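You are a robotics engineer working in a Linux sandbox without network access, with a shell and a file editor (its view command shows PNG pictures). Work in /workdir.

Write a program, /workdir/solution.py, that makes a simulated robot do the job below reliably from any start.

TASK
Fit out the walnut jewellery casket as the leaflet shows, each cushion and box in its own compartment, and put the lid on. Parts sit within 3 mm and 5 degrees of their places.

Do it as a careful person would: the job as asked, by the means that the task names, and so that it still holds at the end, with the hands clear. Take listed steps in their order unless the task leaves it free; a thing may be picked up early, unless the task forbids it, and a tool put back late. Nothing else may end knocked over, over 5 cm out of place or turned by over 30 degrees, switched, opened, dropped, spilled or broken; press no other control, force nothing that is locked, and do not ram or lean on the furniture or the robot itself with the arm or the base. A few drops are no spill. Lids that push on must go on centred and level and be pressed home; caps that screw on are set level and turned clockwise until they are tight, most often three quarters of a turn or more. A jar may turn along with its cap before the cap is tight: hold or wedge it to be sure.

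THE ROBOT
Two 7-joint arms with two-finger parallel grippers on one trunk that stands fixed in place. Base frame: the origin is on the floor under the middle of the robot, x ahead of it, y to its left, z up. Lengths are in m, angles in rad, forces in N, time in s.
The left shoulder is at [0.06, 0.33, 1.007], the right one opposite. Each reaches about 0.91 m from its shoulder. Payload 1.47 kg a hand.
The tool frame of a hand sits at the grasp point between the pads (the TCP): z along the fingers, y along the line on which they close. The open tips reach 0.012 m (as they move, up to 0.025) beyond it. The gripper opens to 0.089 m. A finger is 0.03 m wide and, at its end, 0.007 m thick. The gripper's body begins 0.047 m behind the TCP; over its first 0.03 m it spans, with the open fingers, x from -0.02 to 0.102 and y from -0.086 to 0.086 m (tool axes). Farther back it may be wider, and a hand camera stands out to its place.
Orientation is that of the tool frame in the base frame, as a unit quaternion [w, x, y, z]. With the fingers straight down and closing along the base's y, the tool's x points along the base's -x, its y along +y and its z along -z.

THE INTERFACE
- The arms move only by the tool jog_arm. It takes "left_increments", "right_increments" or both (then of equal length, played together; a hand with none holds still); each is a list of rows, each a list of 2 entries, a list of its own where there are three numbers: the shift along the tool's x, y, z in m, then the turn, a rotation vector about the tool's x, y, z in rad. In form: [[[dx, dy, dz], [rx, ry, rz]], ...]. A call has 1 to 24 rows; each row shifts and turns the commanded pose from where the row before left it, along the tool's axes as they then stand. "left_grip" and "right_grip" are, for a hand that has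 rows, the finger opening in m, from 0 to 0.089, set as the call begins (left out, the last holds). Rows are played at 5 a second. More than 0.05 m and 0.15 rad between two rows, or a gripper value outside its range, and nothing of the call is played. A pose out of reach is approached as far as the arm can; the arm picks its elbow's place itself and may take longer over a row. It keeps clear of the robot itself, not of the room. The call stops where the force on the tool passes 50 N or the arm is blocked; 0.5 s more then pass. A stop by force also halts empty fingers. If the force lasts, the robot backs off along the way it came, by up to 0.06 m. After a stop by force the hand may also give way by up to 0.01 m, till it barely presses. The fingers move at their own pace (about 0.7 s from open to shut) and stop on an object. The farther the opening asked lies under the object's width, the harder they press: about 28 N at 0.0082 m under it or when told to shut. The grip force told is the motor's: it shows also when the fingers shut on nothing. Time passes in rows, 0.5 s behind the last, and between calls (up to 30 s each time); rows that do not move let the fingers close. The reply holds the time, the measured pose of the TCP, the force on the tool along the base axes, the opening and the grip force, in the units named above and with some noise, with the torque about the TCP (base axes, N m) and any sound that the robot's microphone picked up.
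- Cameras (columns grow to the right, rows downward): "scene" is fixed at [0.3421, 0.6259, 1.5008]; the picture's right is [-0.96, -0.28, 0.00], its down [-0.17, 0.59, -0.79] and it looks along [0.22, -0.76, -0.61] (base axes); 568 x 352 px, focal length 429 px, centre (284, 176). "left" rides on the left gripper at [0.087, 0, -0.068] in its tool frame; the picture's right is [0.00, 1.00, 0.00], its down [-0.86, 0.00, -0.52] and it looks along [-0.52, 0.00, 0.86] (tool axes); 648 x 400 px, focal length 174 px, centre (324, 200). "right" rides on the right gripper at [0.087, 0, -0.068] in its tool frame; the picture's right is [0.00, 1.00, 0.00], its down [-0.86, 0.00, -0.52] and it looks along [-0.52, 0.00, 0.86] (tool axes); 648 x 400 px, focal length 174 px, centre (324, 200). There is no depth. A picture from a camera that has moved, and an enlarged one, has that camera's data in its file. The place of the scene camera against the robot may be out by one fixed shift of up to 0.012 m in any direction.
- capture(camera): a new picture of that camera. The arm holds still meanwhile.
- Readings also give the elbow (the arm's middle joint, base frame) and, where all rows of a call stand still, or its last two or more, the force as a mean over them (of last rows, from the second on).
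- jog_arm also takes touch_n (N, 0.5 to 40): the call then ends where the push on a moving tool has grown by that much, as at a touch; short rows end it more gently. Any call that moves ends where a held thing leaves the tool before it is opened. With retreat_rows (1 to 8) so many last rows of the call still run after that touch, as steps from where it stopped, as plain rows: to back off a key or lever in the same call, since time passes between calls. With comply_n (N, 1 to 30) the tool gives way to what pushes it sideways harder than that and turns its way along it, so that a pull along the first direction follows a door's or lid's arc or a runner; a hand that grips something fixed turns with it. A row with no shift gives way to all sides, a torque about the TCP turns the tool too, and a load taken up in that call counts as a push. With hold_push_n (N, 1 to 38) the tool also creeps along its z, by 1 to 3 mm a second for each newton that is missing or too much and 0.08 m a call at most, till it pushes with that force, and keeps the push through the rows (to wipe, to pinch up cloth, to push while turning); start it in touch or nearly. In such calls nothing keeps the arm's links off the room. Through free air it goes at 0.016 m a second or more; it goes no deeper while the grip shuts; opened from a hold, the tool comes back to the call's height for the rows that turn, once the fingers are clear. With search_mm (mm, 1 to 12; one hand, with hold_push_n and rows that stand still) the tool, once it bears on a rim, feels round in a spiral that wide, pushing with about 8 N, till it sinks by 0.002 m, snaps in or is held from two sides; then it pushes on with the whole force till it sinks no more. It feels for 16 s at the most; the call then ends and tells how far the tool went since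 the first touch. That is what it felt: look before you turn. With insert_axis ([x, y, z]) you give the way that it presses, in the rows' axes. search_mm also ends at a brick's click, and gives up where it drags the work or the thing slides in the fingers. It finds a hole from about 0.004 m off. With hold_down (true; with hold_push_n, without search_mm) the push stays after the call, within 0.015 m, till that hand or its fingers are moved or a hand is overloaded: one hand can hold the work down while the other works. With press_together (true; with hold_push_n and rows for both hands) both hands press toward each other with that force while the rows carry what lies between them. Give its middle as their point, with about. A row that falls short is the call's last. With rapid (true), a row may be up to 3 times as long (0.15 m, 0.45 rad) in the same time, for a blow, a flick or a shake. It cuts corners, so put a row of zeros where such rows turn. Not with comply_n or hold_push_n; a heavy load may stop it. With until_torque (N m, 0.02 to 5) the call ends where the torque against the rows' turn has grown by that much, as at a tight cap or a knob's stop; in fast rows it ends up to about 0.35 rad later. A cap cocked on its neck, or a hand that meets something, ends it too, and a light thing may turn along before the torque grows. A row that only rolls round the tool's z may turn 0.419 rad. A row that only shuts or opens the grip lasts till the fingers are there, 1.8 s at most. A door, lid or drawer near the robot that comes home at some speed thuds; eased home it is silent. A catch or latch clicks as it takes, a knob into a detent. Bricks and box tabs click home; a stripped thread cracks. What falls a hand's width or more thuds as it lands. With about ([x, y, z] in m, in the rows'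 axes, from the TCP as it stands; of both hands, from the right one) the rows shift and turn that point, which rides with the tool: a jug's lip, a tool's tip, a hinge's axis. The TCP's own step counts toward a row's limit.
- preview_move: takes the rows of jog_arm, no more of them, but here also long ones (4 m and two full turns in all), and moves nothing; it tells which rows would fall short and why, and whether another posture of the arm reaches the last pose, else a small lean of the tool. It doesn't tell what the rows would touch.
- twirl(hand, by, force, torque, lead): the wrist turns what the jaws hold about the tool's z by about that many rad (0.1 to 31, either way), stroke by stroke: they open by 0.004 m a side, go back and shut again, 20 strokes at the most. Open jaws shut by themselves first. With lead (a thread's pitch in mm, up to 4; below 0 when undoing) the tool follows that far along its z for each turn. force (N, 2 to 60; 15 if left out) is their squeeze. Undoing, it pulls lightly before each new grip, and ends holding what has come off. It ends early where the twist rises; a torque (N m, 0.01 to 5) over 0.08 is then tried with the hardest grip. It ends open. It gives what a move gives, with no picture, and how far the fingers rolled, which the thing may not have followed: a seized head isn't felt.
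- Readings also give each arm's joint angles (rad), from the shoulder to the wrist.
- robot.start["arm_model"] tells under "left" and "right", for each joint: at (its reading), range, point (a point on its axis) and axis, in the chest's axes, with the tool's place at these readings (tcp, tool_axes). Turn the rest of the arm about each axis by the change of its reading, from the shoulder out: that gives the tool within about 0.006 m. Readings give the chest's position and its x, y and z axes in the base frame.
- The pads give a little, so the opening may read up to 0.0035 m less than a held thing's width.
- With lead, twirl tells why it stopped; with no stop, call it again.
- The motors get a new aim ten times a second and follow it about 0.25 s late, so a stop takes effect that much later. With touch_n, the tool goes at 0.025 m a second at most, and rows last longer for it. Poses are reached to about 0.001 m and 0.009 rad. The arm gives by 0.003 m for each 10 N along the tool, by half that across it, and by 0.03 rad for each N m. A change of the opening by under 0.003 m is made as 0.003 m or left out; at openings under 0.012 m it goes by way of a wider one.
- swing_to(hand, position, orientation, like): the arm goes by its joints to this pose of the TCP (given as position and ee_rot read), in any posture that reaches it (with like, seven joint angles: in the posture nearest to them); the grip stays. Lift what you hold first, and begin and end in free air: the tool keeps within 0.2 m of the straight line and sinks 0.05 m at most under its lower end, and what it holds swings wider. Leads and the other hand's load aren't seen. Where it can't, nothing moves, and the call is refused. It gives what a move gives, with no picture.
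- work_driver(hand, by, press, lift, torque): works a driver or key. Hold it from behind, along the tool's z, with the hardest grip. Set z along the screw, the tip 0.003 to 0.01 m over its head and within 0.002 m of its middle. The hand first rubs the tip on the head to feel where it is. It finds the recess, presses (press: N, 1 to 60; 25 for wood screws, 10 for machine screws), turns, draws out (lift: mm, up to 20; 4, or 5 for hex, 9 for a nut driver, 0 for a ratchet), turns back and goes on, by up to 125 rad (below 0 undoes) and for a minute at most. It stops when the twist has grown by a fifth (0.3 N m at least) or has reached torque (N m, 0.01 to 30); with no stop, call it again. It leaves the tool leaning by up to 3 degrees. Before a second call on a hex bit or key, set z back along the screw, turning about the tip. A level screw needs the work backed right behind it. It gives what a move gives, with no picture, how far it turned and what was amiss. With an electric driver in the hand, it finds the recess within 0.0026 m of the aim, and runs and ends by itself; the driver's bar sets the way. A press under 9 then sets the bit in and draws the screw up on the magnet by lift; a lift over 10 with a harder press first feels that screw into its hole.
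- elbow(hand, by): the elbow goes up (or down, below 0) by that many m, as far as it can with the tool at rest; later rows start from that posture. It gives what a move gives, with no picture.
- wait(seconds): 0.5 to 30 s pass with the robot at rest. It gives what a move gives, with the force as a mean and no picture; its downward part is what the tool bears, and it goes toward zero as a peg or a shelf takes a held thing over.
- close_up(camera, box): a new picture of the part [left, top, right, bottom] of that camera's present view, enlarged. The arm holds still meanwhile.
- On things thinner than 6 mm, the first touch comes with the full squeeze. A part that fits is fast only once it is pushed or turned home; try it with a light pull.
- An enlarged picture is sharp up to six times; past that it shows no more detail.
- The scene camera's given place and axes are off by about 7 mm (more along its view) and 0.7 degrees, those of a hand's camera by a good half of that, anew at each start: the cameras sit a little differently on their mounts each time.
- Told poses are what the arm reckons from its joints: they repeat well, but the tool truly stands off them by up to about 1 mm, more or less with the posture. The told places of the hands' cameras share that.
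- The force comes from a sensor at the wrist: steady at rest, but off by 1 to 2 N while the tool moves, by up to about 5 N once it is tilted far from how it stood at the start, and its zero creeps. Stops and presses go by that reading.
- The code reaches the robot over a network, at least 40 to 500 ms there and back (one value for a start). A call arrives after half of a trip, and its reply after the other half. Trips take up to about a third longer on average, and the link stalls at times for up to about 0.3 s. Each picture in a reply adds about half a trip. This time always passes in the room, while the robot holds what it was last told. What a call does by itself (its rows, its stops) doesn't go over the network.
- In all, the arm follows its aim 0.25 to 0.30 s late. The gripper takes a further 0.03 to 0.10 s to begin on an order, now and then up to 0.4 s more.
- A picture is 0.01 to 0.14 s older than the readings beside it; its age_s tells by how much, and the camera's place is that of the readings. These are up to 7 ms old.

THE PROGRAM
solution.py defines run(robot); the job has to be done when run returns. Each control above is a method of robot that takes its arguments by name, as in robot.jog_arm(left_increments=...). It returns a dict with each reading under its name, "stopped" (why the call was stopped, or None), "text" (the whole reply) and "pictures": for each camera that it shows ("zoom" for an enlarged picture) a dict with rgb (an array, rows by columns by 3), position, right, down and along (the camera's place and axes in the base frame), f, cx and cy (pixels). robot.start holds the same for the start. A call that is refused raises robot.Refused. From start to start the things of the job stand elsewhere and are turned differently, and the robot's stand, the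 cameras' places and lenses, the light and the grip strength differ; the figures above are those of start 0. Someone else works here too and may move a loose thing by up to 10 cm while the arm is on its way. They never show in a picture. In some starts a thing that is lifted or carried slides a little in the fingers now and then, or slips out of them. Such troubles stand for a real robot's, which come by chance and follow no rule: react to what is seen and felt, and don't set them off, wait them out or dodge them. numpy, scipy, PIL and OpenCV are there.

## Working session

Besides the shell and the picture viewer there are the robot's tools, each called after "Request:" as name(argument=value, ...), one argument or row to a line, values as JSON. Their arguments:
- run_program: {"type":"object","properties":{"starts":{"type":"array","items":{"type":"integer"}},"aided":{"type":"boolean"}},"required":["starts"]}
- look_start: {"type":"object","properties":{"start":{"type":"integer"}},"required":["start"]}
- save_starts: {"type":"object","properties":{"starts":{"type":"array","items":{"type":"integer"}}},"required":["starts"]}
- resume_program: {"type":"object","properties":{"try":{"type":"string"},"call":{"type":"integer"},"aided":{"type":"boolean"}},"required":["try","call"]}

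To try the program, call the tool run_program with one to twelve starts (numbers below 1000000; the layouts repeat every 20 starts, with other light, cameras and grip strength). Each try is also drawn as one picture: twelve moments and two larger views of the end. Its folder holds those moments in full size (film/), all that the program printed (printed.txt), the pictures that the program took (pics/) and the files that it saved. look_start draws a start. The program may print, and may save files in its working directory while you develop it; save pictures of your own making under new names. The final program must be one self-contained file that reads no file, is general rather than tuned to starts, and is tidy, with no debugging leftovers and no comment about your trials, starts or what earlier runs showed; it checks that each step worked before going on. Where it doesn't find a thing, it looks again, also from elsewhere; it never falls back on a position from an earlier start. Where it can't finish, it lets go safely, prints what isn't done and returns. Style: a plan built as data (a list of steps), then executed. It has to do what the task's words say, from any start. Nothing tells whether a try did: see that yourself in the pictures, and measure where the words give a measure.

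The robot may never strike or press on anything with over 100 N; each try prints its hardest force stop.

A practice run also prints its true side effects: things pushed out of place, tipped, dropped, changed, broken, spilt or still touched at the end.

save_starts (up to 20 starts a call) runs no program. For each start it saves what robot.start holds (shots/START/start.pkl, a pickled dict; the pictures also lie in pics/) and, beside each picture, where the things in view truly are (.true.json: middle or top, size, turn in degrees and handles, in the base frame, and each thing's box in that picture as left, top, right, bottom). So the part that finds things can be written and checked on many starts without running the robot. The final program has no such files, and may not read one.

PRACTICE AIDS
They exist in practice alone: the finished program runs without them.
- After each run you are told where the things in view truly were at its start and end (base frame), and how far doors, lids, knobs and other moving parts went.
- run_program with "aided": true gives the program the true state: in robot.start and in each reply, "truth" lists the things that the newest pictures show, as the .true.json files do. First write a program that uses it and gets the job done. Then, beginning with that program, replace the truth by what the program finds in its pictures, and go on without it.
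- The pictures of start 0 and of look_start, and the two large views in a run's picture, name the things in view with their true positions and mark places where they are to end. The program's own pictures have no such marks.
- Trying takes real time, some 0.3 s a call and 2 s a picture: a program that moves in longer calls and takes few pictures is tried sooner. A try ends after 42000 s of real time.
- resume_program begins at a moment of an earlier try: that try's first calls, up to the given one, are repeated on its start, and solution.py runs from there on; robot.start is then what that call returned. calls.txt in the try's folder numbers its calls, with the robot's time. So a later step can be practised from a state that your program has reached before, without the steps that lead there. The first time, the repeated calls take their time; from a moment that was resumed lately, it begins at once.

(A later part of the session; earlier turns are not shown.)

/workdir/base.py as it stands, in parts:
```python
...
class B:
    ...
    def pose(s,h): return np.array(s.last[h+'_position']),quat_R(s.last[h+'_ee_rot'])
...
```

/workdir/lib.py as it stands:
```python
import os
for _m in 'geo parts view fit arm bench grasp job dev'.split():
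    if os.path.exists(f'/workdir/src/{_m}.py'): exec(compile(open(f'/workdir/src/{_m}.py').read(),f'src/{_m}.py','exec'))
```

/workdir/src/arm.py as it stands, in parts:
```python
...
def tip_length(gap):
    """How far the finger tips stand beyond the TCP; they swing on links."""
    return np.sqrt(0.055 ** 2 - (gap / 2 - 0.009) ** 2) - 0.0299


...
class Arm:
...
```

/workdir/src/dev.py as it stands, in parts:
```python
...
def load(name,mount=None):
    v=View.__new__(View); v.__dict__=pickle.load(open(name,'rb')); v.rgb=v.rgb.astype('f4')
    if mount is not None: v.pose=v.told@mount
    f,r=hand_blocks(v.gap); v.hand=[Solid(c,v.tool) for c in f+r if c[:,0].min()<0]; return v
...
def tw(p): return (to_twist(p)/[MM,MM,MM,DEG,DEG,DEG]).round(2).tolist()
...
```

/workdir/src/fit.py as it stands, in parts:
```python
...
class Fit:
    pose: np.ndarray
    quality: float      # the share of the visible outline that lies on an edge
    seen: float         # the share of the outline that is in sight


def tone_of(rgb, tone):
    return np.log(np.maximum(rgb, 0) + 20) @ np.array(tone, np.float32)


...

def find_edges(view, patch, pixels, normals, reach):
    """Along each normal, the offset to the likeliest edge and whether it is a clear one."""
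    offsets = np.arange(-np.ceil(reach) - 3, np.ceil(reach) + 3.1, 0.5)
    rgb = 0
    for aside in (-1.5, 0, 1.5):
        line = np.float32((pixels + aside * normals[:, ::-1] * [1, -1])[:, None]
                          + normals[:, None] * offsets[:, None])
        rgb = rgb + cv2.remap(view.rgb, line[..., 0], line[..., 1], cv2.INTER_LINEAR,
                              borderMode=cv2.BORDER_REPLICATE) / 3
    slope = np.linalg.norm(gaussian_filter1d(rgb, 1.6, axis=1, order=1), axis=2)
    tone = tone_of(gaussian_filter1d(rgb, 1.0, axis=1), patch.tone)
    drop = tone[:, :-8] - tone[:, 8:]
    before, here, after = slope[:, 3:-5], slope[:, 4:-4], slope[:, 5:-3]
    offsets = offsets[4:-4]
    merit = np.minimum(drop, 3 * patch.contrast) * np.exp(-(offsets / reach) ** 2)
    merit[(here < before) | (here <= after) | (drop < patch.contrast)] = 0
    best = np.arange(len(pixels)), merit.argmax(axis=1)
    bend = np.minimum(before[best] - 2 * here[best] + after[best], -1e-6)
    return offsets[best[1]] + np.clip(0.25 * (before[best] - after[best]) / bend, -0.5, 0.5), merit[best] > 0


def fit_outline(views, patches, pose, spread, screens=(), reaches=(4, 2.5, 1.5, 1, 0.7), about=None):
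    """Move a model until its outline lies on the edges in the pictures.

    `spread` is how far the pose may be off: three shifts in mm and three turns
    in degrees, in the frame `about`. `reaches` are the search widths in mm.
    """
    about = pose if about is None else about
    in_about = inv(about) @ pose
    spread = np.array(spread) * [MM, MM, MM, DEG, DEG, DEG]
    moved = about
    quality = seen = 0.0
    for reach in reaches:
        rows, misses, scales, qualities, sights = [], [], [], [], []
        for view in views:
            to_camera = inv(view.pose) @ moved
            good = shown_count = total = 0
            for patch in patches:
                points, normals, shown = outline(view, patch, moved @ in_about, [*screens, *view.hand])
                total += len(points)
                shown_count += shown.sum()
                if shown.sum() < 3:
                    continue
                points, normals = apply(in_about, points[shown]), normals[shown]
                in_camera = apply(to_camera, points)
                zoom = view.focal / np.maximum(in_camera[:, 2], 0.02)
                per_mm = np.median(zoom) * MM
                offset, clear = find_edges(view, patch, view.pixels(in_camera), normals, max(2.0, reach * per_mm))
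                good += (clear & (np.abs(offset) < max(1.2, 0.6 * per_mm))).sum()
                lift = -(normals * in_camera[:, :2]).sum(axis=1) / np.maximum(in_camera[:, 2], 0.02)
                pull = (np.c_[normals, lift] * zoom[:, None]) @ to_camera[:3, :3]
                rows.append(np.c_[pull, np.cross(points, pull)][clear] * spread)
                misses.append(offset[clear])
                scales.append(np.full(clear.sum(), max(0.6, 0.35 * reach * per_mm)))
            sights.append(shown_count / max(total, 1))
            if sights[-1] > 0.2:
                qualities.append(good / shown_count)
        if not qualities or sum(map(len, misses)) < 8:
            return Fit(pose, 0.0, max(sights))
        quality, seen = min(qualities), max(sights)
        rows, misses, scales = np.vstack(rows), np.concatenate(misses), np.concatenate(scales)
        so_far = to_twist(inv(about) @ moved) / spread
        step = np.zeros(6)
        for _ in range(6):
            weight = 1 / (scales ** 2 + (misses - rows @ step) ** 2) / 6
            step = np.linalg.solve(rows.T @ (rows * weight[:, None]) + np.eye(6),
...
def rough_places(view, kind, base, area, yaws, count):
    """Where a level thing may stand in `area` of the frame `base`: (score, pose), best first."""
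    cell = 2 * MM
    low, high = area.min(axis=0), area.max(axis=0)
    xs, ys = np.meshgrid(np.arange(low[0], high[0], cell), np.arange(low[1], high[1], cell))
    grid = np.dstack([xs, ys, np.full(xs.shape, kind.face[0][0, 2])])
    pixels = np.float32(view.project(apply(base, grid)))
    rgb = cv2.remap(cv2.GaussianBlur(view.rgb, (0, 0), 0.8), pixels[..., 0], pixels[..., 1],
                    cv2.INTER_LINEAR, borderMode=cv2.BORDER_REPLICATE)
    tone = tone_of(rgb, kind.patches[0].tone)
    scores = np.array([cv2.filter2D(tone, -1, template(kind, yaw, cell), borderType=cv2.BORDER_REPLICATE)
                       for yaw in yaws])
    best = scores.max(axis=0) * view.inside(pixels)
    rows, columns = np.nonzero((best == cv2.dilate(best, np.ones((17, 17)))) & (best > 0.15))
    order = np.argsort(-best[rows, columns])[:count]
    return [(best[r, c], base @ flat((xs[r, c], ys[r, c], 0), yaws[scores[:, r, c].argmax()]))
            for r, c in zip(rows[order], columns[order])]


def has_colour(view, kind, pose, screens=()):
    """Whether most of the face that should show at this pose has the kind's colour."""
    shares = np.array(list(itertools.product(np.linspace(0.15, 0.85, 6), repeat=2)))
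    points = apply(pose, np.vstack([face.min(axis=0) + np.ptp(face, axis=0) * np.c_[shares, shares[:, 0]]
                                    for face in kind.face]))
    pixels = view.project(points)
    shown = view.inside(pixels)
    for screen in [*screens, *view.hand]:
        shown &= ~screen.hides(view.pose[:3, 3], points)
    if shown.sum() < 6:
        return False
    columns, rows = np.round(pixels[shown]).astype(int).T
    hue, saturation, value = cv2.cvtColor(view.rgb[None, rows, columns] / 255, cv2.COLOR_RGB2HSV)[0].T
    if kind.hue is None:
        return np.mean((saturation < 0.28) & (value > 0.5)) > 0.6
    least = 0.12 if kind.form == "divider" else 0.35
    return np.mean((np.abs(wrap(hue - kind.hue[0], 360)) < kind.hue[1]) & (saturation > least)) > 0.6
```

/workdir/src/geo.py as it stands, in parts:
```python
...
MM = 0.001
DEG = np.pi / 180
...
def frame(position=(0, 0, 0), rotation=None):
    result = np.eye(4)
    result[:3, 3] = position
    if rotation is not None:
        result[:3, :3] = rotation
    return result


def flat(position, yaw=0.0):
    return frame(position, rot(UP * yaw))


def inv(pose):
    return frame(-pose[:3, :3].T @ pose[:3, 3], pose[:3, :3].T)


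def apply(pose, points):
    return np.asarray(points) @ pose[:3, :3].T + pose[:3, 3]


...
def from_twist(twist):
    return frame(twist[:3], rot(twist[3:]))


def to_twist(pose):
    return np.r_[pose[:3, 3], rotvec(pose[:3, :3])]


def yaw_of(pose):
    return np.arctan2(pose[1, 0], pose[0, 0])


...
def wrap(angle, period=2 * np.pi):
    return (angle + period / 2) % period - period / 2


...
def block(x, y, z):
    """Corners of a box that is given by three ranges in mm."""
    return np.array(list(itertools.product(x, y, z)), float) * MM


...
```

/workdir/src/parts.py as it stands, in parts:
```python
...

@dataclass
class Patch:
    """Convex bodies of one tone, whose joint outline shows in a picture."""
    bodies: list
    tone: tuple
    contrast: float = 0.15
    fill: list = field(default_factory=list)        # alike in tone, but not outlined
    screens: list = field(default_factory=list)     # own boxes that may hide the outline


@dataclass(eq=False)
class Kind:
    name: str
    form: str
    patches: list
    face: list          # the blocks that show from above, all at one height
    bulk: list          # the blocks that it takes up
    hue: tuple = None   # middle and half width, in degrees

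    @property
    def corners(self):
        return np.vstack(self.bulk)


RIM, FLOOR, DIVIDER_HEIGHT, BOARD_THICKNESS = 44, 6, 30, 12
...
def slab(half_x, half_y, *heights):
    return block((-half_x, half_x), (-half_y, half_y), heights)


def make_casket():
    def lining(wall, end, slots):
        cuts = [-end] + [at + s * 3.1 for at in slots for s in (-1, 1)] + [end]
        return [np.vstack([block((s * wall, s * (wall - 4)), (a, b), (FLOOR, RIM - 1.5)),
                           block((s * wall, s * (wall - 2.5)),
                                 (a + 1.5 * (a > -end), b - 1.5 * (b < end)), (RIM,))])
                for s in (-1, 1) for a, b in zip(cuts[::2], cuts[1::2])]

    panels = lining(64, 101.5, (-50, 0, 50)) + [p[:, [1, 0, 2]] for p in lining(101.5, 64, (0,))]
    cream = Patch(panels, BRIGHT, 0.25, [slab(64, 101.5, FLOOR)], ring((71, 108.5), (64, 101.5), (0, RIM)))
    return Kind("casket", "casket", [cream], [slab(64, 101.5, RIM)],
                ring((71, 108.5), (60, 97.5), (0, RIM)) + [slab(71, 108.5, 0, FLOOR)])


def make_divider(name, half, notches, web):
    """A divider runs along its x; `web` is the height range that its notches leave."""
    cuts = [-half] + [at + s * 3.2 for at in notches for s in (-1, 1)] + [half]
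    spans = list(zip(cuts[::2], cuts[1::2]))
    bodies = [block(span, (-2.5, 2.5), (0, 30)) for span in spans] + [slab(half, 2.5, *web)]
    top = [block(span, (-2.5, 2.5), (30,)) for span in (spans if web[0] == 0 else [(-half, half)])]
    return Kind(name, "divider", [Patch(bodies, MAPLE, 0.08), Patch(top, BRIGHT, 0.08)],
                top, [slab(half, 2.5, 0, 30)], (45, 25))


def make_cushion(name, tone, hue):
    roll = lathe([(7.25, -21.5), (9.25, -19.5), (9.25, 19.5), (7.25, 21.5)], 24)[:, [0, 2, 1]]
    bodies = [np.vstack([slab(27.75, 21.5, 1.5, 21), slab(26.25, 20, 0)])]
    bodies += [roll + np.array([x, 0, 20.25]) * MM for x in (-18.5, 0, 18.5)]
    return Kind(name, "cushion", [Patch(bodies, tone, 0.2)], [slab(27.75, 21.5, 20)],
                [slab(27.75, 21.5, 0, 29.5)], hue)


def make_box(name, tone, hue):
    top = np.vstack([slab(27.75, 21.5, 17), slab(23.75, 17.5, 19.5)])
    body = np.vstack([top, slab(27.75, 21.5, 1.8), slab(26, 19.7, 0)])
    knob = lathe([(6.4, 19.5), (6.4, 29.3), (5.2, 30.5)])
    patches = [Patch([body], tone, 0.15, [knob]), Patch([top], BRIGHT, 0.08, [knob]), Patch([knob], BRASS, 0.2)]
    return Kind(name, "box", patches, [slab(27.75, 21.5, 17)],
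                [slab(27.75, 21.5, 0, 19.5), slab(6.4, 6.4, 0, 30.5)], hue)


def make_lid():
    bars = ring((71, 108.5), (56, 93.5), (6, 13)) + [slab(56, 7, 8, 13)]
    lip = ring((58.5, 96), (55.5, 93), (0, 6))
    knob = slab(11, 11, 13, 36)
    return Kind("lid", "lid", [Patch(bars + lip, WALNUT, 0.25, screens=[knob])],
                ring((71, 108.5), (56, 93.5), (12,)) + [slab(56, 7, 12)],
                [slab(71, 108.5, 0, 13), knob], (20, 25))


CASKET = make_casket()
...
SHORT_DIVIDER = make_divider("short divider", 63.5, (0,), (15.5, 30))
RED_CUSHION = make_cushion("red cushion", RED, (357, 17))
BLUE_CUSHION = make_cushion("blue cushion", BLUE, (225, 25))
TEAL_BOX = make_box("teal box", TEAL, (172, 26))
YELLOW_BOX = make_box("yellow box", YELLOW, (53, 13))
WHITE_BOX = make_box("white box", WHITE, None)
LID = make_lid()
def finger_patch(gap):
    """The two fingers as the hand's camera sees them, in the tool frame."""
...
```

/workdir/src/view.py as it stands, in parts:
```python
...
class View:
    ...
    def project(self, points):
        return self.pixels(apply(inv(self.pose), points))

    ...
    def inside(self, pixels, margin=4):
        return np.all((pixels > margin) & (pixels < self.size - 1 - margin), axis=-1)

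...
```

```bash
cd /workdir; cat > mont.py <<'E'
import sys,cv2,numpy as np,pickle
# mont.py out cols scale files...   (png or View pkl)
out,cols,sc=sys.argv[1],int(sys.argv[2]),float(sys.argv[3]) or 1
ims=[]
for f in sys.argv[4:]:
    im=pickle.load(open(f,'rb'))['rgb'][:,:,::-1].copy() if f.endswith('pkl') else cv2.imread(f)
    im=cv2.resize(im,(int(648*sc),int(400*sc)),interpolation=cv2.INTER_AREA)
    cv2.putText(im,'/'.join(f.split('/')[-2:])[-34:],(3,14),0,.45,(0,255,255),1); ims.append(im)
while len(ims)%cols: ims.append(ims[0]*0)
cv2.imwrite(out,np.vstack([np.hstack(ims[i:i+cols]) for i in range(0,len(ims),cols)]))
E
python mont.py v/a.png 2 1 runs/009_start6/{first,right_mid,right_outz,right_outc,left_outz,left_outc,right_out,left_fin60}.pkl
```

```text
(no output)
```

View /workdir/v/a.png

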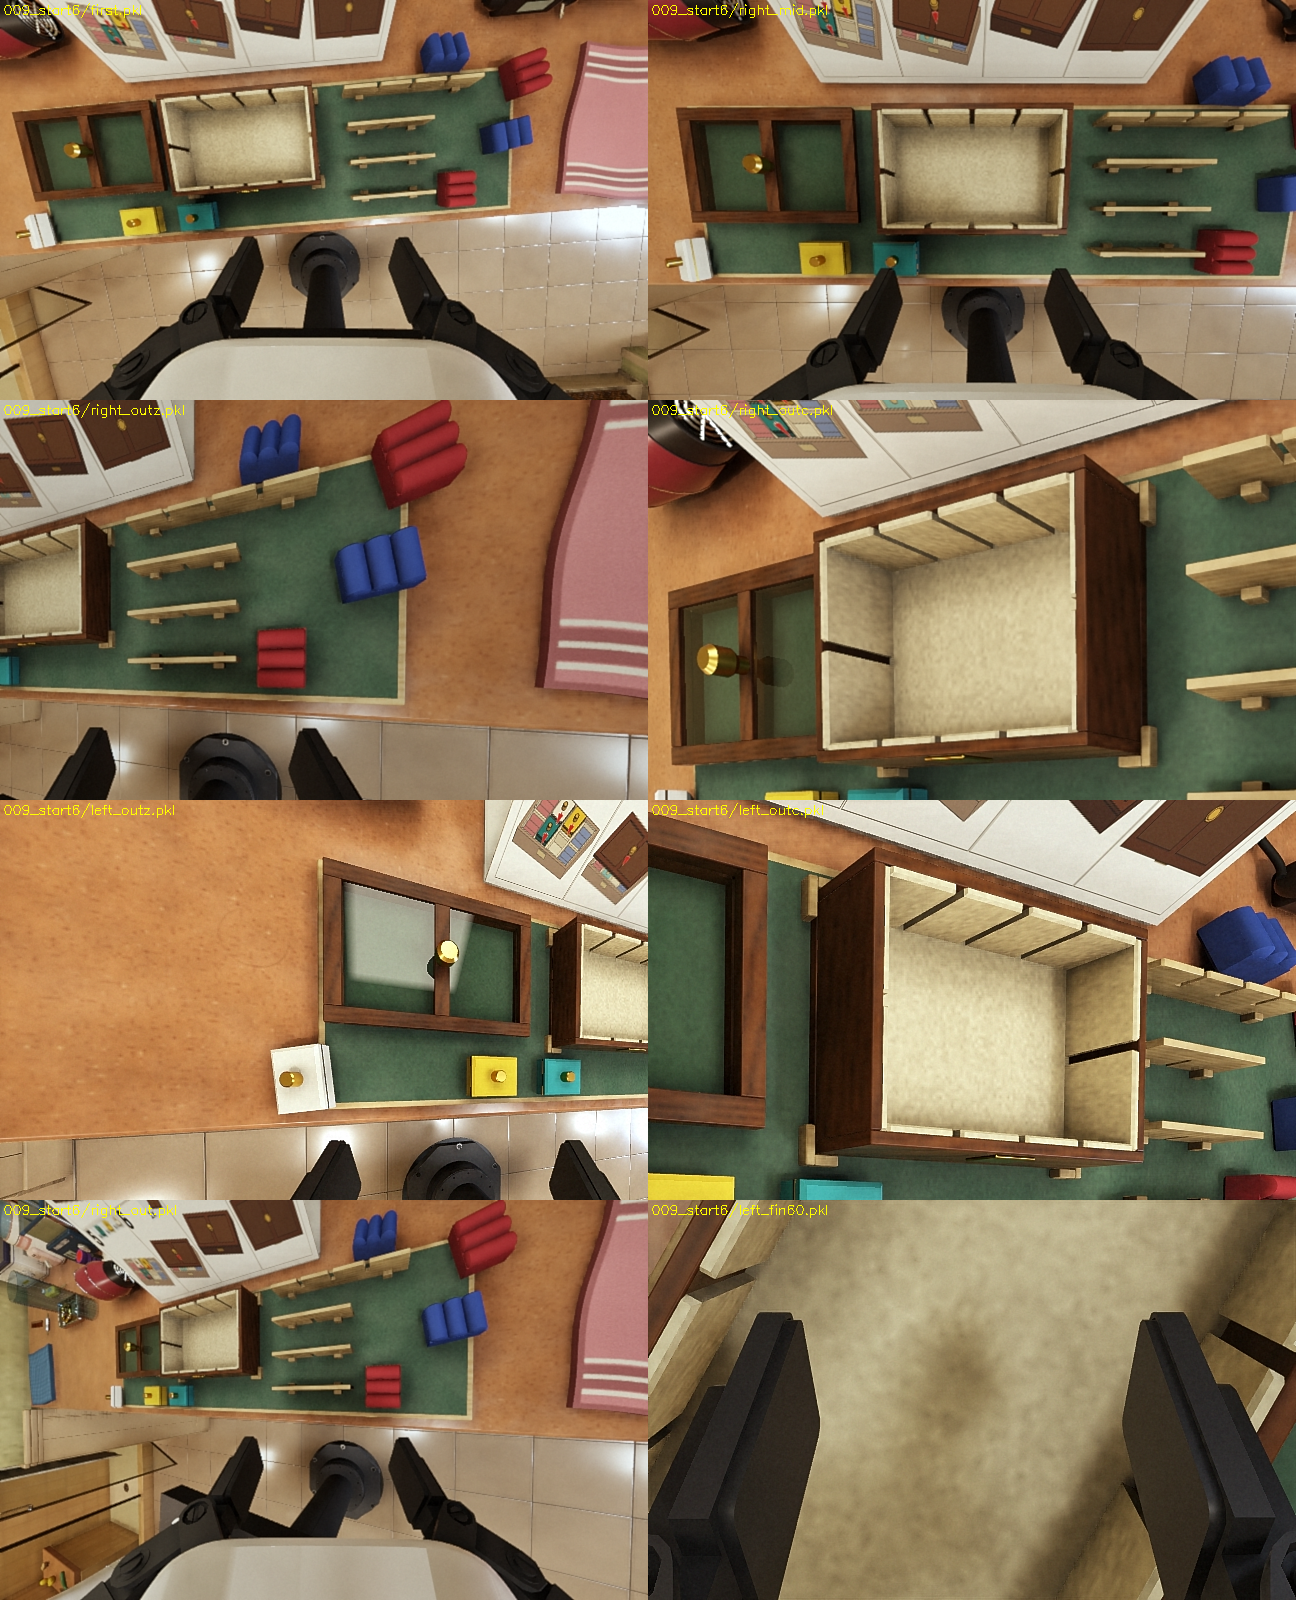

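```bash
cd /workdir; python - <<'E'
import re
p=open('src/parts.py').read()
p=p.replace('''@dataclass(eq=False)
class Kind:''','''@dataclass
class Colour:
    """Ranges of hue (in degrees), saturation and value."""
    hue: tuple
    saturation: tuple
    value: tuple = (0.12, 2)

    def likeness(self, rgb):
        """For each pixel, from 0 to 1."""
        hue, saturation, value = cv2.split(cv2.cvtColor(rgb / 255, cv2.COLOR_RGB2HSV))
        hue = wrap(hue - np.mean(self.hue), 360) + np.mean(self.hue)
        result = 1.0
        for level, (low, high), soft in ((hue, self.hue, 8), (saturation, self.saturation, 0.1),
                                         (value, self.value, 0.1)):
            result = result * np.clip(0.5 + np.minimum(level - low, high - level) / soft, 0, 1)
        return np.float32(result)


@dataclass(eq=False)
class Kind:''')
p=p.replace("    hue: tuple = None   # middle and half width, in degrees\n","    colour: Colour\n")
p=p.replace("+ [slab(71, 108.5, 0, FLOOR)])","+ [slab(71, 108.5, 0, FLOOR)],\n                Colour((28, 70), (0.1, 0.47), (0.35, 2)))")
p=p.replace("[slab(half, 2.5, 0, 30)], (45, 25))","[slab(half, 2.5, 0, 30)], Colour((33, 66), (0.15, 0.65), (0.3, 2)))")
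p=p.replace("def make_cushion(name, tone, hue)","def make_cushion(name, tone, colour)").replace("def make_box(name, tone, hue)","def make_box(name, tone, colour)")
p=p.replace("29.5)], hue)","29.5)], colour)").replace("30.5)], hue)","30.5)], colour)")
p=p.replace("knob], (20, 25))","knob], Colour((5, 40), (0.45, 2), (0, 0.58)))")
p=p.replace("(357, 17)","Colour((-15, 11), (0.5, 2))").replace("(225, 25)","Colour((205, 250), (0.33, 2))").replace("(172, 26)","Colour((156, 198), (0.42, 2), (0.25, 2))").replace("(53, 13)","Colour((42, 68), (0.5, 2), (0.35, 2))").replace("WHITE, None)","WHITE, Colour((-200, 200), (-1, 0.24), (0.5, 2)))")
open('src/parts.py','w').write(p)
f=open('src/fit.py').read()
f=f.replace('''    tone = tone_of(rgb, kind.patches[0].tone)
    scores = np.array([cv2.filter2D(tone,''','''    likeness = kind.colour.likeness(rgb)
    scores = np.array([cv2.filter2D(likeness,''').replace("(best > 0.15)","(best > 0.25)")
f=f[:f.index("    hue, saturation, value = cv2.cvtColor(view")]+"    return kind.colour.likeness(view.rgb[None, rows, columns]).mean() > 0.5\n"
f=f.replace('''            good = shown_count = total = 0
''','''            good, tried, total = np.zeros(4), np.zeros(4), 0
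''').replace('''                shown_count += shown.sum()
''','').replace('''                points, normals = apply(in_about, points[shown]), normals[shown]
''','''                side = side_of(points[shown], extent)
                points, normals = apply(in_about, points[shown]), normals[shown]
''').replace('''                good += (clear & (np.abs(offset) < max(1.2, 0.6 * per_mm))).sum()
''','''                good += np.bincount(side, clear & (np.abs(offset) < max(1.2, 0.6 * per_mm)), 4)
                tried += np.bincount(side, minlength=4)
''').replace('''            sights.append(shown_count / max(total, 1))
            if sights[-1] > 0.2:
                qualities.append(good / shown_count)
''','''            sights.append(tried.sum() / max(total, 1))
            if sights[-1] > 0.2:
                qualities.append(np.average(good / np.maximum(tried, 1), weights=np.minimum(tried, 8)))
''').replace('''    moved = about
''','''    extent = np.abs(np.vstack(patches[0].bodies)).max(axis=0)
    moved = about
''').replace('''def find_edges(''','''def side_of(points, extent):
    """The end (0 or 1) or flank (2 or 3) of a thing to which each of its points is nearest."""
    inset = extent - np.abs(points)
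    return np.where(inset[:, 0] < inset[:, 1] + 0.3 * MM, 0 + (points[:, 0] > 0), 2 + (points[:, 1] > 0))


def find_edges(''').replace("# the share of the visible outline that lies on an edge","# the share of the visible outline that lies on an edge, all four sides counting alike")
open('src/fit.py','w').write(f)
E
cat > t3.py <<'E'
from lib import *
import time,sys
def calibrate(arm,casket,cviews,fviews,known):
    rim=frame((0,0,RIM*MM))
    sights=[]
    for v in cviews:
        F=fit_outline([v],CASKET.patches,casket,(8,8,8,1,1,2),reaches=(10,6,4,2.5,1.5,1,.7),about=casket@rim)
        sights.append((v.tool,inv(v.pose)@F.pose@rim)); print(round(F.quality,2),round(F.seen,2),end=' | ')
    pads=[]
    for v in fviews:
        v.hand=[]
        pad=frame((0,0,tip_length(v.gap)-.012))
        F=fit_outline([v],[finger_patch(v.gap)],v.tool,(5,5,5,.4,.4,.4),reaches=(8,5,3,2,1,.6,.4),about=v.tool@pad)
        pads.append((pad[:3,3],(inv(v.pose)@F.pose@pad)[:3,3])); print(round(F.quality,2),end=' | ')
    def res(x):
        M=arm.told_mount@from_twist(x[:6]); C=casket@flat(x[6:9],x[9])@rim
        r=[to_twist(inv(C)@t@M@s)/([.4*MM]*3+[.3*DEG,.3*DEG,.1*DEG]) for t,s in sights]
        r+=[(apply(M,s)-p)/(.3*MM) for p,s in pads]
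        return np.concatenate(r+[x[:6]/([4*MM]*3+[.4*DEG]*3)])
    x=least_squares(res,np.zeros(10),x_scale=1e-3).x
    print(); print('   ',tw(from_twist(x[:6])),'C',tw(casket@flat(x[6:9],x[9]))); print('    res',(res(x)[:18].reshape(3,6)*[.4,.4,.4,.3,.3,.1]).round(2).tolist(),(res(x)[18:24]*.3).round(2))
    arm.mount=arm.told_mount@from_twist(x[:6])
    return casket@flat(x[6:9],x[9])
out={}
for s in (0,2,6,10,13,14,17,19):
    D=f'runs/009_start{s}/'; Ct,T,M,st=pickle.load(open(D+'truth.pkl','rb'))
    class Rb: start=st
    v=load(D+'first.pkl'); t=time.time(); fits=[]
    for h in (.80,.83,.86):
        for sc,p in rough_places(v,CASKET,frame((0,0,h)),block((400,950),(-400,400),(0,)),np.arange(-30,31,4)*DEG,1):
            F=fit_outline([v],CASKET.patches,p,(20,20,25,.3,.3,5),reaches=(15,10,6,4,2.5,1.5)); fits.append(F)
            print(s,h,round(float(sc),2),tw(inv(Ct)@F.pose),round(F.quality,2))
    p=max(fits,key=lambda f:f.quality).pose; C=flat(p[:3,3],yaw_of(p))
    for side in ('right','left'):
        a=Arm(Rb,side)
        C=calibrate(a,C,[load(D+f'{side}_cal{i}.pkl') for i in range(3)],[load(D+f'{side}_fin{i}.pkl') for i in (60,15)],0)
        out[s,side]=(C,inv(a.told_mount)@a.mount)
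    print('true',[ (t['centre'],t['yaw'],t['foot_top_z']) for t in T if 'walnut' in t['name']][0],round(time.time()-t,1))
pickle.dump(out,open('cal.pkl','wb'))
E
python t3.py
```

```text
0 0.8 0.66 [2.2, 4.13, -36.47, 0.03, -0.01, 0.47] 0.48
0 0.83 0.67 [-4.55, 37.13, 11.81, 0.03, -0.0, 0.95] 0.34
0 0.86 0.6 [0.68, 2.41, 5.03, 0.01, 0.02, 0.66] 0.97
0.93 0.94 | 0.88 0.52 | 0.95 0.9 | 0.99 | 1.0 | 
    [0.24, -0.59, 5.14, 0.16, 0.01, 0.2] C [671.9, -101.06, 827.3, 0.0, 0.0, -3.57]
    res [[0.15, -0.01, 0.07, -0.12, -0.05, 0.0], [-0.24, 0.03, -0.14, 0.04, 0.0, -0.02], [0.1, -0.02, 0.07, -0.06, -0.02, 0.02]] [-0.17  0.03  0.19  0.21  0.02 -0.24]
0.93 0.94 | 0.85 0.53 | 0.95 0.91 | 0.76 | 1.0 | 
    [-1.07, 0.66, 2.62, -0.04, 0.17, -0.1] C [672.4, -101.46, 827.56, 0.0, 0.0, -3.9]
    res [[0.33, 0.33, 0.21, 0.06, 0.01, 0.01], [-0.36, -0.02, -0.41, 0.03, 0.03, 0.01], [0.04, -0.31, 0.2, -0.03, -0.08, -0.02]] [-0.35 -0.03  0.14  0.09 -0.01 -0.37]
true ([0.671, -0.101, 0.85], -94.0, [0.828, 0.872]) 0.8
2 0.8 0.67 [3.95, 0.92, 3.53, -0.01, 0.03, -0.96] 1.0
2 0.83 0.63 [3.95, 0.92, 3.54, -0.01, 0.03, -0.96] 1.0
2 0.86 0.67 [3.92, 0.91, 3.58, -0.02, 0.03, -0.96] 1.0
0.96 0.92 | 0.87 0.48 | 0.96 0.91 | 0.97 | 1.0 | 
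    [0.18, -0.12, 1.92, 0.16, -0.06, -0.32] C [636.2, 38.65, 837.38, 0.0, 0.0, 3.32]
    res [[-0.25, 0.03, 0.14, 0.0, -0.0, 0.04], [0.25, -0.1, -0.21, 0.04, -0.09, -0.01], [-0.0, 0.07, 0.07, -0.04, -0.05, -0.03]] [ 0.31 -0.1  -0.42 -0.39 -0.05  0.42]
0.9 0.93 | 0.87 0.58 | 0.96 0.91 | 0.7 | 1.0 | 
    [3.19, 1.06, -10.35, 0.11, 0.22, 0.08] C [635.8, 37.83, 836.16, 0.0, 0.0, 3.29]
    res [[0.24, -0.02, 0.07, 0.06, -0.01, -0.01], [-0.23, 0.14, -0.11, 0.1, -0.02, 0.01], [-0.01, -0.12, 0.04, 0.11, -0.09, -0.01]] [-0.07 -0.05  0.07  0.02 -0.04 -0.09]
true ([0.635, 0.038, 0.858], -86.0, [0.836, 0.88]) 0.8
6 0.8 0.55 [-1.48, -0.43, -6.54, -0.03, 0.03, -0.02] 0.99
6 0.83 0.89 [-1.63, -0.66, -6.26, -0.04, 0.03, -0.03] 0.99
6 0.86 0.69 [-1.76, -0.89, -5.96, -0.05, 0.02, -0.06] 0.99
0.93 0.93 | 0.87 0.6 | 0.95 0.89 | 0.99 | 1.0 | 
    [-0.77, -2.12, -4.89, 0.12, -0.01, -0.03] C [628.52, 122.18, 828.52, 0.0, 0.0, 5.09]
    res [[0.37, -0.14, 0.02, -0.16, 0.14, -0.01], [-0.19, -0.09, -0.06, -0.16, 0.11, -0.02], [-0.18, 0.23, 0.05, -0.05, 0.11, 0.02]] [-0.31  0.09  0.16  0.11  0.08 -0.29]
0.94 0.93 | 0.91 0.53 | 0.97 0.88 | 0.93 | 1.0 | 
    [-0.09, -2.9, 4.72, 0.29, 0.28, 0.02] C [628.52, 122.8, 830.03, 0.0, 0.0, 5.23]
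    res [[-0.02, -0.09, 0.08, 0.07, 0.02, 0.03], [-0.21, 0.05, -0.17, -0.02, -0.01, -0.01], [0.23, 0.04, 0.09, -0.1, 0.0, -0.02]] [-0.25  0.04  0.32  0.36  0.04 -0.33]
true ([0.628, 0.123, 0.852], -85.0, [0.83, 0.874]) 0.8
10 0.8 0.56 [-3.88, -1.23, -14.19, -0.01, -0.0, 0.14] 0.33
10 0.83 0.86 [1.92, 0.35, 5.61, -0.02, 0.0, 0.33] 0.91
10 0.86 0.67 [-11.66, 1.21, 22.09, -0.06, 0.01, 0.15] 0.7
0.89 0.94 | 0.87 0.51 | 0.96 0.91 | 0.98 | 1.0 | 
    [0.27, 0.66, 5.21, -0.01, -0.04, -0.06] C [715.03, 70.29, 823.82, 0.0, 0.0, -5.7]
    res [[0.19, -0.05, 0.2, -0.08, -0.04, -0.01], [-0.14, -0.07, -0.18, -0.04, -0.09, -0.0], [-0.05, 0.12, -0.02, -0.1, -0.04, 0.02]] [-0.09  0.03  0.02  0.02  0.04 -0.13]
0.89 0.93 | 0.86 0.51 | 0.95 0.91 | 0.97 | 1.0 | 
    [-1.51, 2.32, 4.45, 0.03, -0.14, -0.28] C [714.52, 68.12, 824.56, 0.0, 0.0, -6.15]
    res [[-0.14, 0.33, 0.13, -0.08, 0.01, 0.0], [0.02, -0.25, -0.13, -0.14, 0.04, 0.03], [0.12, -0.08, -0.0, 0.04, -0.04, -0.03]] [-0.01  0.07 -0.08 -0.13  0.07  0.  ]
true ([0.714, 0.07, 0.846], -96.0, [0.824, 0.868]) 0.8
13 0.8 0.75 [-3.57, -5.86, -38.84, 0.0, 0.01, 0.6] 0.51
13 0.83 0.63 [-3.56, -5.84, -38.75, -0.0, 0.02, 0.59] 0.53
13 0.86 0.61 [0.43, 3.82, 14.49, 0.02, 0.01, 0.51] 0.57
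0.94 0.93 | 0.52 0.53 | 0.49 0.93 | 0.97 | 1.0 | 
    [0.27, 0.25, -2.95, -0.45, -0.58, -0.49] C [614.22, 64.83, 846.63, 0.0, 0.0, 2.78]
    res [[-0.61, -2.51, -6.84, 0.59, 0.12, 0.18], [-0.83, -0.59, -1.07, 1.94, 1.42, -0.38], [1.44, 3.11, 7.91, -0.09, 0.81, 0.2]] [-0.83 -0.98 -0.63 -0.94 -1.03 -0.58]
0.89 0.92 | 0.3 0.56 | 0.93 0.9 | 0.96 | 1.0 | 
    [0.09, -2.67, 0.43, -0.89, -1.7, 3.38] C [613.83, 60.95, 843.47, 0.0, 0.0, -0.48]
    res [[0.32, -2.2, -2.9, 1.29, 1.58, -0.54], [-0.97, 4.32, 4.69, -1.1, 1.48, 1.09], [0.64, -2.12, -1.79, 0.75, -2.0, -0.55]] [ 0.61  0.57  0.36  1.    0.57 -0.17]
true ([0.613, 0.06, 0.863], -88.0, [0.841, 0.885]) 0.8
14 0.8 0.58 [0.58, -7.27, -37.78, -0.0, 0.0, 0.02] 0.54
14 0.83 0.68 [1.26, -2.2, -0.84, -0.03, 0.01, 0.02] 0.98
14 0.86 0.71 [1.25, -2.21, -0.82, -0.03, 0.01, 0.01] 0.98
0.94 0.94 | 0.89 0.56 | 0.96 0.9 | 0.97 | 1.0 | 
    [-2.02, -0.04, -0.23, 0.18, -0.08, -0.26] C [636.04, 65.61, 833.02, 0.0, 0.0, -4.74]
    res [[-0.01, -0.12, 0.23, -0.01, -0.07, 0.03], [-0.11, -0.14, -0.38, -0.0, -0.07, -0.03], [0.12, 0.26, 0.15, -0.09, -0.04, -0.0]] [-0.19 -0.08  0.09  0.04 -0.07 -0.19]
0.9 0.94 | 0.89 0.53 | 0.95 0.9 | 0.95 | 1.0 | 
    [-0.14, 2.78, 2.83, 0.25, -0.05, 0.11] C [635.68, 65.69, 833.14, 0.0, 0.0, -4.72]
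    res [[0.06, 0.16, -0.06, -0.12, -0.04, -0.01], [-0.13, 0.09, -0.2, -0.05, 0.03, 0.02], [0.07, -0.25, 0.26, 0.11, -0.06, -0.01]] [-0.07  0.05 -0.02 -0.05  0.04 -0.1 ]
true ([0.634, 0.066, 0.856], -95.0, [0.834, 0.878]) 0.8
17 0.8 0.53 [5.23, 8.43, -21.28, 0.01, 0.0, -0.76] 0.13
17 0.83 0.47 [4.34, 7.35, 7.01, 0.05, -0.05, -0.66] 0.98
17 0.86 0.86 [-2.19, 4.59, 16.15, 0.04, -0.02, -0.69] 0.7
0.92 0.92 | 0.76 0.46 | 0.94 0.89 | 0.97 | 1.0 | 
    [3.9, -1.65, 7.47, -0.04, 0.14, -0.07] C [669.2, 121.61, 839.01, 0.0, 0.0, 0.64]
    res [[0.1, -0.45, 0.0, -0.01, -0.07, 0.01], [-0.02, 0.03, -0.33, -0.01, 0.04, -0.04], [-0.08, 0.41, 0.33, -0.11, 0.01, 0.03]] [-0.01 -0.05 -0.38 -0.4  -0.05  0.11]
0.92 0.94 | 0.86 0.49 | 0.95 0.91 | 0.93 | 1.0 | 
    [1.63, 1.89, 2.62, -0.03, -0.17, 0.1] C [669.91, 120.97, 839.31, 0.0, 0.0, 0.72]
    res [[0.13, 0.38, 0.29, -0.1, 0.02, 0.01], [0.09, 0.0, -0.35, 0.0, 0.03, 0.0], [-0.23, -0.39, 0.06, 0.07, -0.06, -0.02]] [-0.13  0.   -0.19 -0.3  -0.02 -0.04]
true ([0.668, 0.121, 0.861], -89.0, [0.839, 0.883]) 0.8
19 0.8 0.56 [4.06, -4.14, 6.7, -0.05, -0.02, 0.4] 0.97
19 0.83 0.81 [4.05, -4.14, 6.73, -0.05, -0.02, 0.4] 0.97
19 0.86 0.69 [4.04, -4.15, 6.75, -0.05, -0.01, 0.4] 0.97
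0.92 0.94 | 0.86 0.49 | 0.95 0.91 | 1.0 | 1.0 | 
    [-4.11, 1.53, 6.43, -0.19, -0.21, -0.05] C [631.51, 9.43, 823.72, 0.0, 0.0, -5.65]
    res [[-0.01, -0.34, -0.09, -0.07, 0.05, 0.02], [-0.02, 0.03, -0.09, 0.03, 0.08, -0.01], [0.04, 0.31, 0.18, -0.02, 0.11, -0.01]] [-0.09 -0.05 -0.13 -0.14 -0.05 -0.04]
0.94 0.94 | 0.86 0.59 | 0.98 0.87 | 0.76 | 1.0 | 
    [-1.27, -1.41, -2.8, 0.46, -0.07, -0.1] C [631.77, 9.37, 824.75, 0.0, 0.0, -5.76]
    res [[0.09, -0.03, 0.4, 0.05, 0.01, 0.0], [0.01, -0.05, -0.23, 0.08, 0.07, 0.0], [-0.09, 0.08, -0.17, 0.04, -0.1, -0.0]] [-0.02 -0.04 -0.02 -0.04 -0.06  0.03]
true ([0.631, 0.009, 0.846], -96.0, [0.824, 0.868]) 0.8
```

```bash
cd /workdir && ls src && cat > t4.py <<'E'
from lib import *
import time
for s in (0,2,6,10,13,14,17,19):
    D=f'runs/009_start{s}/'; Ct,T,M,st=pickle.load(open(D+'truth.pkl','rb'))
    v=load(D+'first.pkl'); t=time.time(); o=[]
    for h in np.arange(.78,.89,.0125):
        for sc,p in rough_places(v,CASKET,frame((0,0,h)),block((400,950),(-400,400),(0,)),np.arange(-30,31,3)*DEG,1):
            F=fit_outline([v],CASKET.patches,p,(10,10,10,.3,.3,3),reaches=(8,6,4,2.5,1.5)); o.append(f'{sc:.2f}/{F.quality:.2f}/{np.linalg.norm((inv(Ct)@p)[:2,3])*1000:.0f}')
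    print(s,*o,round(time.time()-t,1))
v=load('runs/009_start13/first.pkl'); cv2.imwrite('v/a.png',np.hstack([v.rgb[:,:,::-1],np.dstack([CASKET.colour.likeness(v.rgb)*255]*3)]))
E
python t4.py
```

```text
arm.py
dev.py
fit.py
geo.py
parts.py
view.py
0 0.68/0.42/11 0.71/0.48/6 0.63/0.48/9 0.61/0.18/25 0.68/0.28/24 0.71/0.93/5 0.62/0.90/19 0.60/0.32/28 0.53/0.39/46 1.5
2 0.56/0.00/9 0.71/0.00/6 0.64/0.09/5 0.68/0.50/23 0.63/1.00/20 0.76/1.00/3 0.69/1.00/7 0.64/0.40/14 0.57/0.57/11 1.4
6 0.61/0.24/4 0.59/0.21/7 0.52/0.35/21 0.54/0.60/10 0.89/0.99/5 0.80/0.69/5 0.73/0.21/7 0.66/0.25/34 0.58/0.26/31 1.4
10 0.53/0.36/15 0.59/0.40/13 0.54/0.31/13 0.51/0.22/18 0.86/0.91/2 0.81/0.91/11 0.70/0.47/25 0.66/0.53/31 0.58/0.28/40 1.4
13 0.59/0.10/10 0.67/0.31/8 0.77/0.52/10 0.70/0.52/15 0.63/0.13/24 0.71/0.95/3 0.64/0.55/9 0.57/0.56/5 0.51/0.16/15 1.4
14 0.49/0.46/11 0.54/0.54/9 0.59/0.58/19 0.57/0.25/21 0.68/0.98/2 0.80/0.98/1 0.75/0.98/11 0.67/0.48/10 0.59/0.46/21 1.4
17 0.48/0.00/16 0.52/0.00/13 0.54/0.16/10 0.51/0.25/8 0.47/0.97/24 0.59/0.98/13 0.89/0.98/3 0.80/0.72/8 0.71/0.34/24 1.3
19 0.49/0.51/37 0.52/0.43/29 0.65/0.51/20 0.65/0.97/16 0.81/0.97/6 0.78/0.97/3 0.72/0.97/15 0.65/0.57/5 0.58/0.25/14 1.4[ WARN:0@11.670] global loadsave.cpp:1063 imwrite_ Unsupported depth image for selected encoder is fallbacked to CV_8U.
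```

View /workdir/v/a.png

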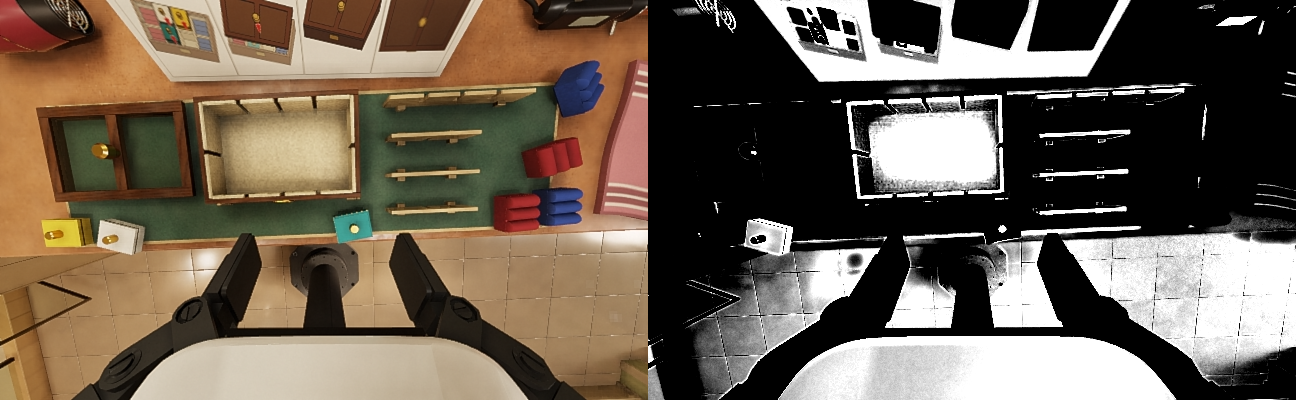

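```bash
cd /workdir && cat > t4.py <<'E'
from lib import *
cal=pickle.load(open('cal.pkl','rb'))
def med(v,P):
    u=np.round(v.project(P)).astype(int); u=u[v.inside(u)]; return v.rgb[u[:,1],u[:,0]]
def grid(x,y,z): return np.array([(a,b,z) for a in np.linspace(*x,12) for b in np.linspace(*y,12)])*MM
def hsv(c): h=cv2.cvtColor(np.float32(c)[None,None]/255,cv2.COLOR_RGB2HSV)[0,0]; return f'{h[0]:.0f}/{h[1]:.2f}/{h[2]:.2f}'
for s in (0,2,6,10,13,14,17,19):
    D=f'runs/009_start{s}/'; Ct,T,M,st=pickle.load(open(D+'truth.pkl','rb'))
    for side in('right','left'):
        C,m=cal[s,side]
        if s==13: C,m=Ct,np.eye(4)
        g0=np.median(np.float32(st['pictures'][side]['rgb'])[350:395,200:450].reshape(-1,3),0)
        g1=np.median(load(D+side+'_out.pkl').rgb[350:395,200:450].reshape(-1,3),0)
        v=load(D+side+'_mid.pkl',m)
        L=med(v,grid((125,150),(-100,50),-12)); L=np.median(L[L[:,2]>np.percentile(L[:,2],60)],0)
        k=g0.max()/g0
        f=lambda P:hsv(np.median(med(v,apply(C,P)),0)*k)
        print(s,side[0],hsv(g0),hsv(g1),'leaf',hsv(L),'->',hsv(L*k),'floor',f(grid((-30,30),(-60,60),6)),'wall',f(grid((-40,40),(93,97),6)),'mat',f(grid((-125,-85),(-90,-10),0)),'tab',f(grid((-148,-144),(-100,100),-12)),'divtop',f(grid((-41,-41),(-270,-170),30)),'side',f(grid((63,63),(-290,-170),13)),'lid',f(grid((70,76),(200,300),13)))
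E
python t4.py
```

```text
0 r 35/0.26/0.86 33/0.24/0.86 leaf 30/0.32/0.17 -> 17/0.08/0.17 floor 83/0.04/0.98 wall 37/0.26/0.62 mat 147/0.25/0.46 tab 29/0.28/0.84 divtop 47/0.16/0.94 side 36/0.47/0.40 lid 21/0.67/0.46
0 l 35/0.20/0.93 43/0.18/0.99 leaf 28/0.27/0.22 -> 15/0.09/0.22 floor 73/0.13/1.03 wall 43/0.30/0.73 mat 131/0.25/0.45 tab 28/0.50/0.80 divtop 51/0.23/1.00 side 36/0.52/0.51 lid 23/0.68/0.50
2 r 34/0.23/0.83 35/0.24/0.81 leaf 18/0.63/0.63 -> 16/0.52/0.63 floor 56/0.11/0.85 wall 42/0.29/0.53 mat 121/0.15/0.32 tab 29/0.33/0.70 divtop 45/0.20/0.84 side 38/0.47/0.37 lid 23/0.70/0.36
2 l 37/0.23/0.72 41/0.20/0.80 leaf 26/0.27/0.20 -> 347/0.08/0.20 floor 66/0.08/0.88 wall 46/0.19/0.55 mat 135/0.12/0.27 tab 23/0.40/0.65 divtop 46/0.17/0.86 side 37/0.43/0.40 lid 23/0.67/0.40
6 r 37/0.17/0.72 39/0.15/0.71 leaf 25/0.52/0.65 -> 24/0.42/0.65 floor 58/0.13/0.75 wall 41/0.27/0.45 mat 143/0.28/0.34 tab 26/0.42/0.53 divtop 47/0.22/0.77 side 38/0.48/0.35 lid 22/0.68/0.33
6 l 46/0.25/0.76 43/0.17/0.72 leaf 26/0.47/0.72 -> 15/0.30/0.72 floor 207/0.02/0.89 wall 30/0.16/0.56 mat 173/0.28/0.36 tab 19/0.30/0.69 divtop 40/0.05/0.91 side 34/0.38/0.39 lid 20/0.63/0.38
10 r 32/0.22/0.78 33/0.21/0.71 leaf 24/0.27/0.15 -> 1/0.07/0.15 floor 71/0.08/0.82 wall 42/0.26/0.51 mat 147/0.28/0.34 tab 25/0.44/0.48 divtop 46/0.22/0.78 side 39/0.46/0.36 lid 24/0.67/0.38
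10 l 35/0.16/0.71 41/0.16/0.78 leaf 33/0.25/0.14 -> 33/0.11/0.14 floor 56/0.11/0.80 wall 39/0.30/0.49 mat 142/0.27/0.35 tab 27/0.27/0.70 divtop 46/0.26/0.78 side 37/0.53/0.36 lid 23/0.70/0.39
13 r 35/0.24/0.79 37/0.19/0.76 leaf 24/0.60/0.69 -> 24/0.47/0.69 floor 57/0.11/0.83 wall 42/0.29/0.47 mat 148/0.29/0.35 tab 25/0.37/0.66 divtop 46/0.25/0.77 side 36/0.50/0.35 lid 24/0.67/0.38
13 l 39/0.19/0.72 44/0.13/0.80 leaf 23/0.57/0.60 -> 21/0.47/0.60 floor 61/0.10/0.86 wall 40/0.34/0.50 mat 144/0.30/0.29 tab 27/0.48/0.60 divtop 50/0.21/0.78 side 38/0.46/0.28 lid 22/0.66/0.39
14 r 37/0.14/0.88 41/0.15/0.95 leaf 27/0.53/0.71 -> 26/0.46/0.71 floor 51/0.15/0.82 wall 43/0.29/0.51 mat 135/0.27/0.36 tab 25/0.56/0.57 divtop 44/0.27/0.81 side 40/0.48/0.35 lid 46/0.45/0.29
14 l 38/0.12/0.82 42/0.14/0.85 leaf 26/0.47/0.71 -> 25/0.40/0.71 floor 54/0.12/0.87 wall 45/0.27/0.52 mat 145/0.29/0.36 tab 23/0.28/0.74 divtop 45/0.26/0.85 side 37/0.49/0.36 lid 50/0.48/0.29
17 r 48/0.36/0.80 39/0.28/0.76 leaf 22/0.20/0.16 -> 251/0.24/0.20 floor 236/0.15/0.94 wall 353/0.09/0.53 mat 193/0.34/0.35 tab 214/0.23/0.55 divtop 271/0.06/0.81 side 27/0.34/0.35 lid 17/0.59/0.39
17 l 40/0.19/1.00 60/0.02/1.00 leaf 25/0.25/0.30 -> 352/0.09/0.30 floor 204/0.10/1.11 wall 37/0.30/0.84 mat 136/0.23/0.47 tab 273/0.06/1.01 divtop 85/0.15/1.07 side 33/0.50/0.58 lid 22/0.66/0.61
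19 r 29/0.14/0.81 34/0.19/0.82 leaf 175/0.61/0.60 -> 182/0.65/0.66 floor 52/0.14/0.82 wall 43/0.31/0.45 mat 149/0.32/0.36 tab 38/0.15/0.60 divtop 46/0.24/0.84 side 40/0.47/0.34 lid 22/0.71/0.39
19 l 38/0.14/0.77 42/0.16/0.80 leaf 177/0.63/0.62 -> 186/0.67/0.70 floor 56/0.12/0.86 wall 41/0.29/0.49 mat 153/0.32/0.31 tab 332/0.07/0.67 divtop 45/0.23/0.86 side 39/0.46/0.41 lid 23/0.67/0.40
```

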